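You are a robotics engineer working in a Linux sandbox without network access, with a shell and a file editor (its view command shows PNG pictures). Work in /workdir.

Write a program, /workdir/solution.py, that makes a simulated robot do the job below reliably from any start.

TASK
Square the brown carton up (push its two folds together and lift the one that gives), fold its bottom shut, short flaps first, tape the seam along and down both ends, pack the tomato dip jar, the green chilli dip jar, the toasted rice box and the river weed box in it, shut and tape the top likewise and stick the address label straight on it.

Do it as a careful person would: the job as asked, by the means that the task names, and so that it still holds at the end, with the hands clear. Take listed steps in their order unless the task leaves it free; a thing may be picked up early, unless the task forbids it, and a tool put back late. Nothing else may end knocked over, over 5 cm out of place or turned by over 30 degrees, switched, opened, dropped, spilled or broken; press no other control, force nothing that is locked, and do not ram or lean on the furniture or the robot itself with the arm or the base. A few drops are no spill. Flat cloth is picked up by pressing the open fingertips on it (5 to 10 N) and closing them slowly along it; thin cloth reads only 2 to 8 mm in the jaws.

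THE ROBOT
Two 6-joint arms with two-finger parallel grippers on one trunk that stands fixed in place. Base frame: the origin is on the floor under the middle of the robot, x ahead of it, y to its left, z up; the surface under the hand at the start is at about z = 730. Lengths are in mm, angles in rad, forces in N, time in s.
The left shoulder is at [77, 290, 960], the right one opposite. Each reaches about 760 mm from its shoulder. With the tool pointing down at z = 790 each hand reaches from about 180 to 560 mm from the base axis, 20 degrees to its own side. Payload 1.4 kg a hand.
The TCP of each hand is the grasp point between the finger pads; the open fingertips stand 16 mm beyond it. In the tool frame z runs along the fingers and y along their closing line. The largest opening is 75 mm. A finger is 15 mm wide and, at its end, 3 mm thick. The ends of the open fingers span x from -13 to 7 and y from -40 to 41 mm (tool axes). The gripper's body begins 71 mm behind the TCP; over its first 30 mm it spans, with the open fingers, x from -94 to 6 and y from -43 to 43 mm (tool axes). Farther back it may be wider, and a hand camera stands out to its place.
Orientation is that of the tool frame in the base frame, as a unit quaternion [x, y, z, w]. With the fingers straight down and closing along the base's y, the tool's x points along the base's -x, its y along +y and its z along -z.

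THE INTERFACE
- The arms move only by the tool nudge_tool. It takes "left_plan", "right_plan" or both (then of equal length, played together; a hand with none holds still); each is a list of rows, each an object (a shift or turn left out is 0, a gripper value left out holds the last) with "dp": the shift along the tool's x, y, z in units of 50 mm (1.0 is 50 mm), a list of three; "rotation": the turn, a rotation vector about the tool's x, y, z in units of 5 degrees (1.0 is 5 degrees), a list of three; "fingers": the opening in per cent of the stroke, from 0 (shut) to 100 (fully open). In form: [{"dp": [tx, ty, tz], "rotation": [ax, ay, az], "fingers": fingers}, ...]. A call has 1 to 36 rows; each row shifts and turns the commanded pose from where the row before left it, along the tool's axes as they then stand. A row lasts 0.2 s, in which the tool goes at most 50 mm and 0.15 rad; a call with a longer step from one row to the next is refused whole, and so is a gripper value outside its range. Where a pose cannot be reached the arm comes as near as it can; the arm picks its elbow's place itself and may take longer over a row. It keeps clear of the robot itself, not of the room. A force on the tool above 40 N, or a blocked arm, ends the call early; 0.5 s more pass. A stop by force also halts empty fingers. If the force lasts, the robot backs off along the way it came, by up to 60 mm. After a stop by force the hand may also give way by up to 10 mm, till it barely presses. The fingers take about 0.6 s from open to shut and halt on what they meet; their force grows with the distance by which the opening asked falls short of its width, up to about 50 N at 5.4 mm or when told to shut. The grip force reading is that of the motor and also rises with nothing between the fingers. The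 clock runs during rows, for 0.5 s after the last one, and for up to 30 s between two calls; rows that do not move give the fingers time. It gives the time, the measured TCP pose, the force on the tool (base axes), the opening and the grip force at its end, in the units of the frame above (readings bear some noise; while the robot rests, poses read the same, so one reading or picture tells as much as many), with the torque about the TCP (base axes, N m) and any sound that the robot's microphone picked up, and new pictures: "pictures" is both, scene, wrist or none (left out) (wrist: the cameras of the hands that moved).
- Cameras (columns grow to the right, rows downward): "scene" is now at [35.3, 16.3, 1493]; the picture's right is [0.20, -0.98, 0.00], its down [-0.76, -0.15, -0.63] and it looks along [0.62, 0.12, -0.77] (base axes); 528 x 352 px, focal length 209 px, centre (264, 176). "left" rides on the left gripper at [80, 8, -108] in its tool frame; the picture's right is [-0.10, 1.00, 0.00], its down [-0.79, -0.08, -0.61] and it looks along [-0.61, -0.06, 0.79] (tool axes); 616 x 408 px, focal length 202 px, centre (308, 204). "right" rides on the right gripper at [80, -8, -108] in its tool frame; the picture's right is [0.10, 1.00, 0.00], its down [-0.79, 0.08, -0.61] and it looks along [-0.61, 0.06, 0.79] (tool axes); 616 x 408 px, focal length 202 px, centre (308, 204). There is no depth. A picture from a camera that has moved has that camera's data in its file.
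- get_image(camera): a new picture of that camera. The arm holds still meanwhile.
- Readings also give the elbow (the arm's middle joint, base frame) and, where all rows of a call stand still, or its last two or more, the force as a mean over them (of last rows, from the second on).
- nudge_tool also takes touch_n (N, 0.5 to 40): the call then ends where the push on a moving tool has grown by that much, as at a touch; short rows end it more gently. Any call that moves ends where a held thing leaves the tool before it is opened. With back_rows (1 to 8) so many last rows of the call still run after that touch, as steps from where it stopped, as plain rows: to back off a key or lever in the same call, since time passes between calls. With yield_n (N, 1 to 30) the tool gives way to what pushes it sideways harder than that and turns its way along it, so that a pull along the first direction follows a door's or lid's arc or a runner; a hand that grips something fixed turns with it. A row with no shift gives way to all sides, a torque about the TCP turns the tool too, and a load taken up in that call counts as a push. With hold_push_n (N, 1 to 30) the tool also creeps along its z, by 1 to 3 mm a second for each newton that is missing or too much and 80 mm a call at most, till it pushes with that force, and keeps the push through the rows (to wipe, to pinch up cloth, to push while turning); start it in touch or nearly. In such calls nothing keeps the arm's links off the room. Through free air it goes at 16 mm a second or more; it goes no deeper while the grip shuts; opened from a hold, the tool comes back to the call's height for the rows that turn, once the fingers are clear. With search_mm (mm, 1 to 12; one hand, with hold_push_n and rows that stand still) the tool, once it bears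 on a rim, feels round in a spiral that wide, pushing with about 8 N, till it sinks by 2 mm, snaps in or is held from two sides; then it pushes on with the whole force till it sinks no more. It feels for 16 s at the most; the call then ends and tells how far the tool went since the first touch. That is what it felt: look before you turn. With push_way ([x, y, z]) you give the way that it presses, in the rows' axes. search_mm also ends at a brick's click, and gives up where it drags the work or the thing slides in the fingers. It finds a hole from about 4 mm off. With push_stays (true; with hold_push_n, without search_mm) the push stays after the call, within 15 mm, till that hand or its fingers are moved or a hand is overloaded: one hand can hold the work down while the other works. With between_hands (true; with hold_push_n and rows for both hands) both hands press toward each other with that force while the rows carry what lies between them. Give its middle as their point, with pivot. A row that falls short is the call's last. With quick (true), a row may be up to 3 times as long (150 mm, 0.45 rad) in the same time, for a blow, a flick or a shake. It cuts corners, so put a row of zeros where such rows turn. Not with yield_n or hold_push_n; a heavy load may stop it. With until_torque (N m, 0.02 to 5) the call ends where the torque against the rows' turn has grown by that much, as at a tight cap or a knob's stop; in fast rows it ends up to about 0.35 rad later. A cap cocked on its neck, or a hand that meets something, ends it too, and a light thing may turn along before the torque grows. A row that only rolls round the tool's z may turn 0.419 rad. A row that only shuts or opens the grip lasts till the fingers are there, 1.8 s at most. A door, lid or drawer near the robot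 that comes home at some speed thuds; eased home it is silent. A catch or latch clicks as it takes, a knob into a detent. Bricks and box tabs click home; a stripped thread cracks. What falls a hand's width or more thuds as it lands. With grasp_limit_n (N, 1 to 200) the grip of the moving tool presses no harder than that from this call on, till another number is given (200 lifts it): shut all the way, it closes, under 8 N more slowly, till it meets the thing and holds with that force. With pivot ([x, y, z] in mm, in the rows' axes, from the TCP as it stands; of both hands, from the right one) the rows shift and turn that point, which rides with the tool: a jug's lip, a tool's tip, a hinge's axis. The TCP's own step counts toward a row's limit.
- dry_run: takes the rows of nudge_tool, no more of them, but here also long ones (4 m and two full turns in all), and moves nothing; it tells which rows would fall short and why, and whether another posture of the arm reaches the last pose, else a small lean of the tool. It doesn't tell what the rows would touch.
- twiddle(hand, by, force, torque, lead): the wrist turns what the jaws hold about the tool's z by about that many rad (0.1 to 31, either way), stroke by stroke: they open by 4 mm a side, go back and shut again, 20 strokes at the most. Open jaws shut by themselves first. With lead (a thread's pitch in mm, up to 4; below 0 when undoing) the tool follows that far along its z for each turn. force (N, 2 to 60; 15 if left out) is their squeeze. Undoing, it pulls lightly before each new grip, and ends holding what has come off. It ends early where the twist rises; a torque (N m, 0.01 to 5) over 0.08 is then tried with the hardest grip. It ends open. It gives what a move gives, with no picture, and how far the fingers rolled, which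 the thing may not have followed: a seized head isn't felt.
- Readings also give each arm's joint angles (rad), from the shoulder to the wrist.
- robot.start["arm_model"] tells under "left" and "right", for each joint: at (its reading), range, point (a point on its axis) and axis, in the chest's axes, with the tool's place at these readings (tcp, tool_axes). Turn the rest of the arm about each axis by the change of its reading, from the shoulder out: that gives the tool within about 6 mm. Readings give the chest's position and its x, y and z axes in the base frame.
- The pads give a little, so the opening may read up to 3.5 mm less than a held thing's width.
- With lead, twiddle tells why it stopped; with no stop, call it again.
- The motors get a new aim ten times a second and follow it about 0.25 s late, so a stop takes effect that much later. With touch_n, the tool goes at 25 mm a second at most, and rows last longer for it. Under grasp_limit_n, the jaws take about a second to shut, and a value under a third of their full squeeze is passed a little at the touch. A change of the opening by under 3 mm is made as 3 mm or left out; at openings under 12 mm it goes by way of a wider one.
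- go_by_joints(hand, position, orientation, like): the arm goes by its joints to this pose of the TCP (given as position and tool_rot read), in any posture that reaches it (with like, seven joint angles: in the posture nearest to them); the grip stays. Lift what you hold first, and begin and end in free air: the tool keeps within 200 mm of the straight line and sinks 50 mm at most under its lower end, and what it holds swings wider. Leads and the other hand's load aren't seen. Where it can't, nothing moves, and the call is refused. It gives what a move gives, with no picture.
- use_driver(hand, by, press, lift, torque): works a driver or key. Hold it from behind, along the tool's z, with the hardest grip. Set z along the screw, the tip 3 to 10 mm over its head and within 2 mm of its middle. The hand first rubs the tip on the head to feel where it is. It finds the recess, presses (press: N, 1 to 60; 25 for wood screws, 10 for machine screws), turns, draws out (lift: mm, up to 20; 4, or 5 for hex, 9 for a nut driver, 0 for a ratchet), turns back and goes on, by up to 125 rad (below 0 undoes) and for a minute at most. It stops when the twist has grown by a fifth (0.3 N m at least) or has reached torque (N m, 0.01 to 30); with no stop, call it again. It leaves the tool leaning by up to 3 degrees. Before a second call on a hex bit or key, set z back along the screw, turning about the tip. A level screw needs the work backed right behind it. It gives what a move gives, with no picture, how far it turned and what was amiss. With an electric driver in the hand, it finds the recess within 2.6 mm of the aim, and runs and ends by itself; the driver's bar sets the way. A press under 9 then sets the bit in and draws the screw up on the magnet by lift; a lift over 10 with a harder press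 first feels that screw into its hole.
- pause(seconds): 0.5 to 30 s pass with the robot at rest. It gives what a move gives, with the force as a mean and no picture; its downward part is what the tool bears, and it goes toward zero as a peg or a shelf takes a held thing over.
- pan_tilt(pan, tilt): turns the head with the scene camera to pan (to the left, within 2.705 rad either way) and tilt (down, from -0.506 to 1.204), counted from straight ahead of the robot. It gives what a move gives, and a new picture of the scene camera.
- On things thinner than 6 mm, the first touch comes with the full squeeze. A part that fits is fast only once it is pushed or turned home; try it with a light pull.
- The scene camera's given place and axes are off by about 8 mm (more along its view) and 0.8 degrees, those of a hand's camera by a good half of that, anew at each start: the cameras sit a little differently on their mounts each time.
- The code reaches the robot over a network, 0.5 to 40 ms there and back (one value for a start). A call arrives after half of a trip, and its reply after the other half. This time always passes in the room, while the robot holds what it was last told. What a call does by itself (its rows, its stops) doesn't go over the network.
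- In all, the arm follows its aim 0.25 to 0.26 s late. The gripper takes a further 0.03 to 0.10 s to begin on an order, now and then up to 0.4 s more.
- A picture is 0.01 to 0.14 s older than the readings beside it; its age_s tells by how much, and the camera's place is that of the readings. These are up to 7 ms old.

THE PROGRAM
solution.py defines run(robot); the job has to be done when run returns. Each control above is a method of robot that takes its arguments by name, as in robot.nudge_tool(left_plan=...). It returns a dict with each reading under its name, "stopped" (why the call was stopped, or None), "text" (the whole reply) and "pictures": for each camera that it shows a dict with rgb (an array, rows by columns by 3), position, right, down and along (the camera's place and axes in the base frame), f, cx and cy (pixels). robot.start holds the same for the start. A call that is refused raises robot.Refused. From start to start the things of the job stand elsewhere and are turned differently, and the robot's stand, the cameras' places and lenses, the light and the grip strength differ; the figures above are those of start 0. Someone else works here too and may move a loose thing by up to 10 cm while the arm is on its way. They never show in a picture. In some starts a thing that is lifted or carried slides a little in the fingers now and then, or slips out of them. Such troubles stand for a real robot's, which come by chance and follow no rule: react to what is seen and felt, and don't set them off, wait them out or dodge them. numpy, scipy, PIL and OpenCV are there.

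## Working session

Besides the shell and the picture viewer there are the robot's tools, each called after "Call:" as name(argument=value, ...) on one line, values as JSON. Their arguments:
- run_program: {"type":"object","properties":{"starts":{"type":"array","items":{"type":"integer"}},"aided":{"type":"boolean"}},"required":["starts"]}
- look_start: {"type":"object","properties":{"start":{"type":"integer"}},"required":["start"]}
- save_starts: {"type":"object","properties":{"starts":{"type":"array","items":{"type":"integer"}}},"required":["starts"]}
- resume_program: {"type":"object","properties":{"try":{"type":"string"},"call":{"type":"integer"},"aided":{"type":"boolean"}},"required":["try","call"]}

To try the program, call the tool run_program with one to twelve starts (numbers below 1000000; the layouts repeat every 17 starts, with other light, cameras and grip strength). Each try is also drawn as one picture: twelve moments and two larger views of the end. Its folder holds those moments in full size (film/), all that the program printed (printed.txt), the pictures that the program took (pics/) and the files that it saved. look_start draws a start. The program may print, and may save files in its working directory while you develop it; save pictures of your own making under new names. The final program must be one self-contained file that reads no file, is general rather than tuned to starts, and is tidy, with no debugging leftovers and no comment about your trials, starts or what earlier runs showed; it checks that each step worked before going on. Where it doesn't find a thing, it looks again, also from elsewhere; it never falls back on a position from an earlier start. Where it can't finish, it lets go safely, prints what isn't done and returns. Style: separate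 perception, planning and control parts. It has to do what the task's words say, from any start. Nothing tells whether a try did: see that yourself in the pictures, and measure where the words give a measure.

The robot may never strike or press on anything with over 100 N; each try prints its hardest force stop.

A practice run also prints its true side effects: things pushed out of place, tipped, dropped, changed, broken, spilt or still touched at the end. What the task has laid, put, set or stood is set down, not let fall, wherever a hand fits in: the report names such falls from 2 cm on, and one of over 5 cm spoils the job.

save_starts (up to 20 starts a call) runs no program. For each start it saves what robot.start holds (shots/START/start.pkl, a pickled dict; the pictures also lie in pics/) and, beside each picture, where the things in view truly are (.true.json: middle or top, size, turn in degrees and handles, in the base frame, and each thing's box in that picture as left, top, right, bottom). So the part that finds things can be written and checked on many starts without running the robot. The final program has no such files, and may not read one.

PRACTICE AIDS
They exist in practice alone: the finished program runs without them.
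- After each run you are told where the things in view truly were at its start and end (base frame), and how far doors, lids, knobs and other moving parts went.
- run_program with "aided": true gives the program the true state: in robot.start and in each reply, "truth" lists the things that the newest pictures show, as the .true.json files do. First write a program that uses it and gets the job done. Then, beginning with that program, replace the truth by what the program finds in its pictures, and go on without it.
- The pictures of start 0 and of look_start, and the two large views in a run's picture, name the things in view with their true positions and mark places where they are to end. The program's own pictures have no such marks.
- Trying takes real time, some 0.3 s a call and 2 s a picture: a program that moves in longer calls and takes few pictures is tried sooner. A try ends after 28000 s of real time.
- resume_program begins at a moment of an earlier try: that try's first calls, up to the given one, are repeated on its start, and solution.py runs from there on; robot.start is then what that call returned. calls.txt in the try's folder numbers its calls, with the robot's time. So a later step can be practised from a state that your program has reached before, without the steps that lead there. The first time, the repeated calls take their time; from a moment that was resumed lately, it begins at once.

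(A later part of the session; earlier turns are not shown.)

```bash
cd /workdir && wc -l src/*.py devh.py x.py && cat x.py && cat src/60_job.py
```

```text
   628 src/10_geometry.py
   348 src/20_perception.py
   139 src/25_finding.py
   215 src/30_planning.py
   428 src/35_plans.py
    98 src/36_closing.py
   140 src/37_taping.py
    56 src/38_packing.py
    33 src/39_label.py
   262 src/40_control.py
   136 src/45_eyes.py
   160 src/50_hands.py
   319 src/60_job.py
   150 src/62_closing.py
   113 src/63_taping.py
    40 src/64_packing.py
    71 src/65_label.py
    74 src/70_run.py
   181 devh.py
     1 x.py
  3592 total
TRIES=4


# ======================================================================
# The job
# ======================================================================

class Job(Hands):
    """The steps of the job. Each can be begun anew after trouble."""
    ATTEMPTS = 5

    def __init__(self, rig):
        super().__init__(rig)
        self.place = self.pitches = self.gun_home = self.slope = None
        self.attempt = 0

    @property
    def carton(self):
        return self.world["carton"]

    def survey(self):
        """Find everything, and calibrate the arms and the cameras on it."""
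        self.world.put(Thing("surroundings", [block((100, 900), (-900, 900), (0, 90)),
                                              block((690, 900), (-900, 900), (0, 400))]))
        self.park(self.left, self.right)
        first, views = self.eyes.find_table(), []
        if "carton" not in self.world.things:
            self.seek(Carton())
        for arm in (self.right, self.left):
            postures = self.plan.lookouts(arm, Planner.flat_frame(self.carton.pose).p, 11, (250, 400), 50)
            while postures:
                q = postures.pop(int(np.argmin([np.abs(q - arm.q_goal).max() for q in postures])))
                try:
                    self.go(arm, q, 0)
                except Trouble:
                    continue
                views.append(self.rig.look(arm.name))
            self.park(arm)
        if not self.eyes.calibrate(first, views):
            raise Trouble("the cameras could not be calibrated")
        view = self.rig.look("scene")
        for kind in (Gun(), Label(), *GOODS):
            if kind.name not in self.world.things:
                self.seek(kind)
            elif not self.eyes.fit([view], self.world[kind.name], leeway(2, 2), 8):
                self.locate(self.world[kind.name])
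        self.place = self.plan.work_place()

    def seek(self, kind):
        """Look all over the table, with both hands' cameras, for a thing that has not been seen yet."""
        for arm, side in ((self.left, 1), (self.right, -1)):
            for q in self.plan.lookouts(arm, self.world.table.pose((-100, 200 * side, 0)), 3, (280, 420), 50):
                self.go(arm, q)
                if self.eyes.discover(self.rig.look(arm.name), kind):
                    return self.park(arm)
            self.park(arm)
        raise Trouble(f"the {kind.name} was not found")

    # ---------------------------------------------------------------- making room

    def clear(self, rooms, better_not=()):
        """Take the goods out of some rooms, if possible to places outside further ones too. Tells whether all are out."""
        self.eyes.refresh()
        for _ in range(10):
            inside = [good for good in self.world.goods() if good.gap(rooms) < 0]
            if not (any(self.carry(good, self.plan.move_away, rooms, better_not) for good in inside)
                    or any(self.get_at(good, rooms) for good in inside)):
                return not inside
        return False

    def clear_work_place(self):
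        rooms = self.plan.work_room(self.place)
        if not (self.clear(rooms) or self.clear(rooms[:1], rooms)):
            raise Trouble("the work place could not be cleared")

    def get_at(self, good, rooms):
        """Make it easier to take a good: take a neighbour away, or pull it nearer. Tells whether there was a way."""
        def plan(packet):
            arm, touch, _ = chosen = best_of(self.plan.pulls(packet), f"reach the {packet.name}")
            return chosen, lambda packet: {arm: Go(touch.pose(packet.pose, 30 * Z), 0)}

        around = [*rooms, Solid(good.pose, (190, 190, 400), True)]
        for other in sorted(self.world.goods(), key=lambda other: norm(other.pose.p - good.pose.p))[1:]:
            if other.gap(around[-1:]) < 0 and self.carry(other, self.plan.move_away, around):
                return True
        if isinstance(good, Jar) or not self.plan.pulls(good):
            return False
        packet, (arm, touch, goal) = self.approach(good.name, plan)
        self.drag(packet.pose, goal, {arm: touch}, 3.5)
        return bool(self.locate(packet.at(goal), arm))

    def fetch(self, good, choice, *details):
        """Pick a good up with the hold that a choice gives for it. Returns its hand and its goal, or None if there is no choice."""
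        def plan(now):
            chosen = first if now is good else choice(now, *details)
            if not chosen:
                raise Trouble(f"no way was found to take the {good.name}")
            return chosen, lambda now: {chosen[0].arm: Go(chosen[0].hover(now.pose), chosen[0].opening)}

        first = choice(good, *details)
        if not first:
            return None
        seen, (hold, goal) = self.approach(good.name, plan)
        self.pick(seen, hold)
        return hold.arm, goal

    def carry(self, good, choice, *details):
        """Put a good elsewhere on the table. Tells whether the choice gave a way to do so."""
        fetched = self.fetch(good, choice, *details)
        return fetched and self.locate(self.set_down(*fetched), fetched[0])

    def make_room(self):
        """Drag the flat carton to where both hands can square it, with the goods out of their way."""
        def here():
            return Planner.flat_frame(self.carton.pose)

        def squaring_room(frame):
            return [solid.placed(frame) for solid in self.plan.squaring_room()]

        work_room, far_room = self.plan.work_room(self.place), self.plan.far_room(self.place)
        self.locate(self.carton)
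        for _ in range(3):
            if self.plan.fold_pitches(here()):
                far = any(good.gap(far_room) < 0 for good in self.world.goods())
                return far and self.clear(far_room + squaring_room(here()), work_room)
            goal, haste = self.plan.squaring_place()
            if not self.clear(Planner.swept_room(here(), goal, haste) + squaring_room(goal), work_room):
                raise Trouble("no room could be made for squaring the carton")
            for _ in range(6):
                if self.plan.fold_pitches(here()) or np.all(np.less(here().gap(goal), (4, 0.03))):
                    break
                self.drag_carton(goal, haste)
        raise Trouble("the flat carton could not be brought to a place where it can be squared")

    def drag_carton(self, goal, haste):
        def plan(carton):
            start = Planner.flat_frame(carton.pose)
            length, angle = start.gap(goal)
            end = slide(start, goal, np.minimum(1, min(0.65 / (angle + 1e-3), 1 / haste if length > 40 else 1)), haste)
            touches = self.plan.carton_drag(start, end)
            return (touches, end), lambda carton: {
                arm: Go(touch.pose(Planner.flat_frame(carton.pose), 30 * Z), 0) for arm, touch in touches.items()}
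        carton, (touches, end) = self.approach("carton", plan)
        self.drag(Planner.flat_frame(carton.pose), end, touches, 4.0)
        self.locate(carton.at(end * Planner.flat_frame(carton.pose).inverse() * carton.pose), self.left, self.right)

    # ---------------------------------------------------------------- squaring and standing

    def square_up(self):
        if self.carton.shear < 15:
            self.make_room()
            self.open_up()
        if self.carton.shear < 80:
            self.overbend()

    def take_folds(self, fold, height):
        """Bring a fingertip of each hand against its fold; a function of the shear tells where the right one is."""
        def folds(carton):
            return Folds(Planner.flat_frame(carton.pose), (self.left, self.right), self.pitches, height)

        def plan(carton):
            self.pitches = self.plan.fold_pitches(Planner.flat_frame(carton.pose)) or self.pitches
            return None, lambda carton: folds(carton).legs((-192, 18), fold(carton.shear) + (13, 22))

        carton, _ = self.approach("carton", plan, spread=Carton.LOOSE if self.carton.shear > 8 else leeway(10, 6))
        hands, place = folds(carton), fold(carton.shear)
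        self.move_all(hands.legs((-192, -1), place + (13, 0), -1.5 * Z, -1.5 * Z), speed=30)
        (_, low), (_, high) = hands.tips()
        self.move_all(hands.legs((-179, low), (place[0], high), 1.5 * (X - Z), -1.5 * (X + Z)), speed=30)
        return hands

    def open_up(self):
        """Push the flat carton's folds together and lift the right one."""
        def push(rise, force):
            """Have the right fold where it is when its wall has risen by that angle."""
            place = fold + Carton.WIDTH * vec(cos(rise) - 1, sin(rise) - sin(Carton.FLAT))
            way = unit(vec(foot[0] - place[0], 0, (foot[1] - place[1]) * np.interp(rise, (50, 80), (1, 0))))
            self.bear(hands.legs(foot, place, -force * way[0] * X - Z, force * way), speed=80)

        def gave():
            return fold[0] - foot[0] - norm(np.subtract(*hands.tips())) > 6

        hands = self.take_folds(lambda shear: vec(179, 5), (None, 11.0, 8.5)[self.attempt % 3])
        foot, fold = hands.tips()
        push(Carton.FLAT, 3.5)
        push(7, 10)
        for rise, force in ((8, 13), (14, 13), (22, 12), (30, 10), (36, 9), (43, 8)):
            push(rise, force if gave() else 14 + self.attempt)
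        if not gave():
            for rise, force in ((30, 4), (15, 3), (3, 1)):
                push(rise, force)
            raise Trouble("the fold did not give")
        for rise, force in ((55, 7), (70, 5), (85, 3.5), (65, 1.5), (45, 0), (30, 0)):
            push(rise, force)
        self.move_all(hands.legs((-205, 25), (165, 105), 0 * Z, 0 * Z), speed=80)
        self.see_shear(35, 20, 50, Carton.FLAT)
        if self.carton.shear < 15:
            raise Trouble("the carton fell flat again")

    def overbend(self):
        """Bend the walls of the half open carton beyond square, so that they spring back to it.

        The left hand holds the carton till they stand upright; from there the right one presses it on the table."""
        hands = self.take_folds(Folds.hook, Folds.HOOK)
        foot = hands.tips()[0]
        for shear in np.linspace(self.carton.shear, 88, 4)[1:]:
            self.bear(hands.legs(foot, Folds.hook(shear), 3.5 * X - Z, -3.5 * X - 1.5 * Z), speed=80)
        self.bear(hands.legs(foot, Folds.hook(92), -Z, -2.5 * X - 8 * Z), speed=80)
        self.world.put(self.carton.folded(shear=92))
        self.move(self.left, [hands.leg(-1, place, 0 * Z) for place in Planner.FOLD_WAYS[-1][-2:]])
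        self.park(self.left)
        for shear in (105, 120, 133):
            self.bear({self.right: hands.leg(1, Folds.hook(shear), -X - 7 * Z)}, speed=80)
        self.rig.call("pause", seconds=4)
        self.bear({self.right: hands.leg(1, Folds.hook(125) + (0, 3), 0 * Z)}, speed=80)
        self.move(self.right, [hands.leg(1, Folds.hook(shear) + (0, 140 - shear)) for shear in (115, 90)], speed=60)
        self.see_shear(90, 70, 50)
        if self.carton.shear < 80:
            raise Trouble("the carton did not stay square")

    def see_shear(self, *shears):
        """Take the hands away and see how far the carton stays open, the likeliest shear being named first."""
        self.world.put(self.carton.folded(shear=shears[0]))
        self.park(self.left, self.right)
        self.eyes.find_among([self.carton.folded(shear=shear) for shear in shears])
        self.locate(self.carton, self.left, spread=Carton.LOOSE)

    def set_up(self, end):
        """Stand the carton at the work place with an end up."""
        for _ in range(6):
            upward = self.carton.pose.R[2, 1] * Carton.ENDS[end]
            if upward > 0.7:
                self.clear_work_place()
                return self.bring_to_place(end)
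            if upward < -0.7:
                self.tip_over()
            else:
                self.upend(end)
        raise Trouble(f"the carton does not stand with its {end} up")

    def upend(self, end):
        """Take the lying carton by its upper long flap and stand it with that end up."""
        def entry(carton, wall, hold, bend):
            return Pose((carton.flap(wall, end) * hold.pose).p, (carton.flap(wall, end, bend) * hold.pose).R)

        def plan(carton):
            wall, hold, bend, _ = chosen = self.plan.upend(end, self.place)
            return chosen, lambda carton: {hold.arm: Go(entry(carton, wall, hold, bend).backed(hold.way_in), hold.opening)}

        carton, (wall, hold, bend, goal) = self.approach("carton", plan, spread=Carton.LOOSE)
        arm = hold.arm
        self.move(arm, entry(carton, wall, hold, bend), speed=80)
        self.move(arm, Go((carton.flap(wall, end, bend) * hold.pose).moved(8 * Z), 30), speed=60)
        self.grip_card(hold)
        self.move(arm, [carton.at(Planner.upending(carton, end, goal, part)).flap(wall, end, bend * max(0, 1 - 3 * part))
                        * hold.pose for part in np.linspace(0.1, 0.9, 9)], speed=120)
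        self.stand(carton.at(goal).folded({(wall, end): 0}), wall, end, hold)

    def tip_over(self):
        """Lay the upturned carton on its far wall."""
        self.lead_pinched(Planner.PINCH_AT, self.plan.tipping, hanging=(2, 3, 4))

    def lead_pinched(self, at, way, hanging=()):
        """Lead the carton between a fingertip of each hand through the poses that a way gives for it."""
        def legs(frame, gap=0, force=0, lift=0):
            ways = {arm: -np.sign(touch.point[0]) * frame.R[:, 0] for arm, touch in touches.items()}
            return {arm: Go(touch.pose(frame, -gap * ways[arm]), 0, force * ways[arm] + lift * Z, touch.tip)
                    for arm, touch in touches.items()}

        def plan(carton):
            touches.update(self.plan.pinch(at, way(carton)))
            return None, lambda carton: legs(carton.pose, 30)

        touches, force = {}, Planner.PINCH
        carton, _ = self.approach("carton", plan, spread=Carton.LOOSE)
        frames = way(carton)
        self.move_all(legs(carton.pose), speed=50)
        self.bear(legs(carton.pose, 0, force))
        for i in range(1, len(frames.p)):
            self.move_all(legs(frames[i], 0, force, Carton.WEIGHT / 2 * (i in hanging)), speed=40, rest=3 * (i in hanging))
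        self.bear(legs(frames[-1]))
        self.move_all(legs(frames[-1], 35), speed=80)
        self.locate(self.world.put(carton.at(frames[-1].moved(3 * Z * bool(hanging)))), spread=Carton.LOOSE)

    def stand(self, carton, wall, end, hold):
        """Lower the carton, held by a flap, to where it is to stand, and let it go."""
        self.world.put(carton)
        self.move(hold.arm, carton.flap(wall, end) * hold.pose, speed=50)
        self.rig.settle(hold.arm, within=2.5, tries=2)
        self.release(Hold(hold.arm, hold.pose, 30, 60))
        self.locate(carton, hold.arm, spread=Carton.LOOSE)

    def bring_to_place(self, end, slack=1.0):
        """Take the standing carton to the work place, unless it is there but for some slack."""
        goal = self.carton.standing(self.place, end)
        for _ in range(4):
            if np.all(np.less(self.carton.pose.gap(goal), slack * vec(14, 0.1))):
                return
            self.clear_work_place()
            if self.world.packed or min(self.carton.flaps[wall, end] for wall in Carton.long_walls(end)) > 20:
                self.lead_pinched(20 * Carton.ENDS[end] * Y, lambda carton: carton.pose.towards(goal, np.linspace(0, 1, 3)))
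            else:
                self.carry_by_flap(end, goal)
        raise Trouble("the carton could not be brought to the work place")

    def keep_in_place(self, end):
        """Bring the carton back if it has strayed far, or at all after trouble."""
        self.bring_to_place(end, 1.0 if self.attempt else 2.0)

    def carry_by_flap(self, end, goal):
        def plan(carton):
            wall, hold = chosen = self.plan.shift(end, goal)
            return chosen, lambda carton: {hold.arm: Go(hold.hover(carton.flap(wall, end)), hold.opening)}

        carton, (wall, hold) = self.approach("carton", plan, spread=Carton.LOOSE)
        self.move(hold.arm, carton.flap(wall, end) * hold.pose, speed=80)
        self.grip_card(hold)
        self.move(hold.arm, [(carton.at(carton.pose.towards(goal, part)).flap(wall, end) * hold.pose).moved(22 * Z)
                             for part in np.linspace(0, 1, 4)], speed=100)
        self.stand(carton.at(goal), wall, end, hold)
```

```bash
cd /workdir && cat src/50_hands.py src/70_run.py
```

```text
class Hands:
    """The moves that all steps are made of."""

    def __init__(self, rig):
        self.rig, self.left, self.right = rig, rig.left, rig.right
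        self.world, self.origins = World(), {}
        self.eyes, self.plan = Eyes(rig, self.world), LabellingPlanner(self.world, rig.left, rig.right)

    def move(self, arm, way, **options):
        self.rig.move(**{arm.name: way}, **options)

    def move_all(self, ways, **options):
        self.rig.move(**{arm.name: way for arm, way in ways.items()}, **options)

    def bear(self, legs, **options):
        self.rig.bear(**{arm.name: leg for arm, leg in legs.items()}, **options)

    def go(self, arm, to, opening=None, **room):
        """Take a hand through free air to a pose or a posture."""
        q = to if isinstance(to, np.ndarray) else arm.model.inverse(to)[0]
        widest = arm.opening if opening is None else max(opening, arm.opening)
        if np.abs(q - arm.q_goal).max() < 0.01 and opening is None:
            return
        space = self.plan.space(arm, widest, **room)
        if arm.held is None:
            space.held = np.vstack([hand_balls(part * widest)[:FINGER_BALLS] for part in (0, 0.5)])
        way = [Go(posture, opening) for posture in space.route(arm.q_goal, q)]
        if opening is not None and opening < widest - 3:
            first = way[0].to
            way.insert(0, Go(arm.q_goal + (first - arm.q_goal) * 50 / max(50, arm.goal.gap(arm.model.forward(first))[0])))
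        self.move(arm, way, speed=230, spin=0.7)
        if arm.adrift or np.abs(arm.q_goal - arm.q + arm.trim).max() > 0.02 or arm.trim.any():
            self.rig.anchor(arm)
        if opening == 0:
            self.check_empty(arm)

    def check_empty(self, arm):
        """Make sure that fingers which were told to shut have caught nothing."""
        before = np.inf
        while 1.5 < arm.width < before - 1:
            before = arm.width
            self.rig.move(**{arm.name: Go()}, rest=2)
        if arm.width > 1.5:
            self.rig.grip(arm, arm.width + 20)
            raise Trouble(f"the {arm.name} fingers shut on something")

    def park(self, *arms):
        for arm in arms:
            self.go(arm, Planner.PARKS[arm.name])

    def locate(self, thing, *arms, **options):
        """A thing as it is now. If it is not seen, the hands make way and then look for it themselves."""
        seen = self.eyes.find(thing, *arms, **options)
        idle = [arm for arm in (self.right, self.left) if not arm.busy]
        if not seen and idle:
            self.park(*idle)
            seen = self.eyes.find(thing, **options)
        for arm in idle * (not seen):
            for q in self.plan.lookouts(arm, thing.pose.p, 2, (220, 380), 30):
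                self.go(arm, q)
                seen = seen or self.eyes.find(thing, arm, **options)
            self.park(arm)
            if seen:
                break
        if not seen:
            raise Trouble(f"the {thing.name} was not found")
        return seen

    def approach(self, name, plan, **options):
        """Bring hands to their places before a thing, anew if it is then seen elsewhere.

        The plan takes the thing and gives what was chosen, and a function that gives for
        the thing a waypoint for each hand. Returns the thing and what was chosen."""
        for _ in range(4):
            thing = self.world[name]
            chosen, hover = plan(thing)
            legs = hover(thing)
            self.park(*[arm for arm in (self.left, self.right) if arm is not next(iter(legs)) and not arm.busy])
            for arm, leg in legs.items():
                self.go(arm, leg.to, leg.opening)
            goals = [arm.q_goal for arm in legs]
            seen = self.locate(thing, *legs, **options)
            length, angle = thing.pose.gap(seen.pose)
            if length < 14 and angle < 0.14:
                for (arm, leg), q in zip(hover(seen).items(), goals):
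                    if arm.q_goal is not q:
                        self.go(arm, leg.to, leg.opening)
                self.move_all(hover(seen), speed=80)
                self.rig.settle(*legs)
                return seen, chosen
        raise Trouble(f"the {name} does not stay in its place")

    def drag(self, start, goal, touches, force):
        """Press fingertips on a thing that they hover over, and lead its frame from a start to a goal."""
        def legs(frame, height, pushes):
            return {arm.name: Go(touch.pose(frame, height * Z), push=pushes[arm], at=touch.tip) for arm, touch in touches.items()}
        weight = {arm: -force * Z for arm in touches}
        self.rig.move(**legs(start, 0, {arm: 0 * Z for arm in touches}), speed=50)
        self.rig.bear(**legs(start, 0, weight))
        count = 1 + int(max(norm(goal(touch.point) - start(touch.point)) for touch in touches.values()) / 30)
        frames = [slide(start, goal, part) for part in np.linspace(0, 1, count + 1)]
        friction = dict.fromkeys(touches, 0.4 * force)
        for before, after in zip(frames, frames[1:]):
            ways = {arm: unit(after(touch.point) - before(touch.point) + 1e-6 * X) for arm, touch in touches.items()}
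            self.rig.move(**legs(after, 0, {arm: weight[arm] + friction[arm] * ways[arm] for arm in touches}), speed=80)
            for arm, touch in touches.items():
                friction[arm] = np.clip(friction[arm] + 0.7 * arm.error(touch.tip) @ ways[arm], 0, force)
        self.rig.bear(**{arm.name: Go(arm.pose, push=0 * Z, at=touch.tip) for arm, touch in touches.items()})
        self.move_all({arm: arm.goal.moved(30 * Z) for arm in touches})

    def grasp(self, thing, hold):
        """Close in on a thing that the hand hovers before, and grip it."""
        arm, pose = hold.arm, thing.pose * hold.pose
        self.move(arm, pose.backed(20), speed=110)
        self.rig.settle(arm, within=1.5, tries=1)
        self.move(arm, pose, speed=60)
        self.rig.grip(arm, 0, grasp_limit_n=thing.SQUEEZE)

    def pick(self, thing, hold):
        arm = hold.arm
        self.grasp(thing, hold)
        if abs(arm.width - thing.GIRTH) > 8:
            self.release(hold)
            raise Trouble(f"the grip missed the {thing.name}")
        arm.take(thing, Hold(arm, hold.pose, min(hold.opening, 64), hold.way_in))
        self.origins[thing.name] = self.world.things.pop(thing.name).pose
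        self.move(arm, arm.pose.moved(30 * Z), speed=80)

    def set_down(self, arm, goal, height=30):
        """Carry what a hand holds to a pose and let it go there."""
        thing, hold = arm.holds
        pose = goal * hold.settled(0.5)
        self.go(arm, pose.moved(height * Z))
        self.rig.settle(arm, within=1.5)
        self.move(arm, pose.moved(-3 * Z), speed=50)
        arm.unload()
        self.move(arm, pose)
        self.release(hold)
        return self.world.put(thing.at(goal))

    def lift_off(self, arm, touch):
        """Ease a pressing fingertip and raise it."""
        self.bear({arm: Go(arm.pose, push=0 * Z, at=touch.tip)})
        self.move(arm, arm.goal.moved(30 * Z))

    def release(self, hold):
        arm = hold.arm
        self.rig.grip(arm, hold.opening)
        arm.holds = arm.held = None
        arm.unload()
        self.move(arm, arm.goal.backed(hold.way_in), speed=110)

    def grip_card(self, hold):
        self.rig.grip(hold.arm, 0, grasp_limit_n=Carton.SQUEEZE)
        if not 1.0 < hold.arm.width < 6:
            self.release(hold)
            raise Trouble("the grip missed the flap")
        hold.arm.holds = (self.world["carton"], hold)

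    # ---------------------------------------------------------------- the whole

    def steps(self):
        """What is to be done, in its order: the words for it, a method, and what that takes."""
        return [("find the things", self.survey),
                ("square the carton up", self.square_up),
                ("stand it bottom up", self.set_up, "bottom"),
                ("fold its bottom", self.fold_flaps, "bottom"),
                ("tape its bottom", self.tape, "bottom"),
                ("turn it over", self.set_up, "top"),
                *[(f"pack the {good.name}", self.pack, good.name) for good in GOODS],
                ("fold its top", self.fold_flaps, "top"),
                ("tape its top", self.tape, "top"),
                ("lay the label on it", self.stick_label),
                ("press the label on", self.smooth_label)]

    def persist(self, words, method, *details):
        """Do a step, if need be in several attempts. Tells whether it is done."""
        for self.attempt in range(self.ATTEMPTS):
            try:
                method(*details)
                return True
            except Exception as trouble:
                print(f"Trouble with the step '{words}': {trouble}")
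                self.recover()
        return False

    def recover(self):
        """Stop pushing, get both hands free and out of the way, and look at the table anew."""
        for remedy in (self.ease, self.free_hands, self.free_hands, self.look_anew):
            try:
                remedy()
            except Exception as trouble:
                print(f"Trouble in getting clear: {trouble}")

    def ease(self):
        self.move_all({arm: Go(arm.pose, push=0 * Z) for arm in (self.left, self.right)}, speed=80)

    def free_hands(self):
        """Put back what the hands have taken up, but for a label that is still to be laid, and park them."""
        arms = (self.right, self.left)
        for arm in arms:
            thing = arm.holds and arm.holds[0]
            if thing and (arm.lost_hold or thing.name in self.world.things):
                self.rig.grip(arm, 24)
                arm.holds = arm.held = None
                arm.unload()
                self.world.things.setdefault(thing.name, thing.at(self.origins.get(thing.name)))
        for arm in arms:
            self.move(arm, self.plan.retreat(arm), speed=70)
        for arm in sorted(arms, key=lambda arm: arm.holds is not None):
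            if arm.holds and arm.holds[0].name in self.origins:
                self.set_down(arm, self.origins[arm.holds[0].name])
            self.park(arm)

    def look_anew(self):
        if self.place is not None:
            self.eyes.refresh()
            if not self.eyes.find_among(self.carton.variants()):
                self.locate(self.carton, spread=Carton.LOOSE)

    def do(self):
        """Do the job. Returns the words for the steps that are not done."""
        steps = self.steps()
        while steps and self.persist(*steps[0]):
            steps.pop(0)
        ending = [("put the tape gun back", self.return_gun), ("take the hands away", self.free_hands)]
        return [step[0] for step in steps] + [step[0] for step in ending if not self.persist(*step)]


def run(robot):
    undone = Job(Rig(robot)).do()
    print("Not done: " + "; ".join(undone) + "." if undone else "The carton is packed, taped and labelled.")
```

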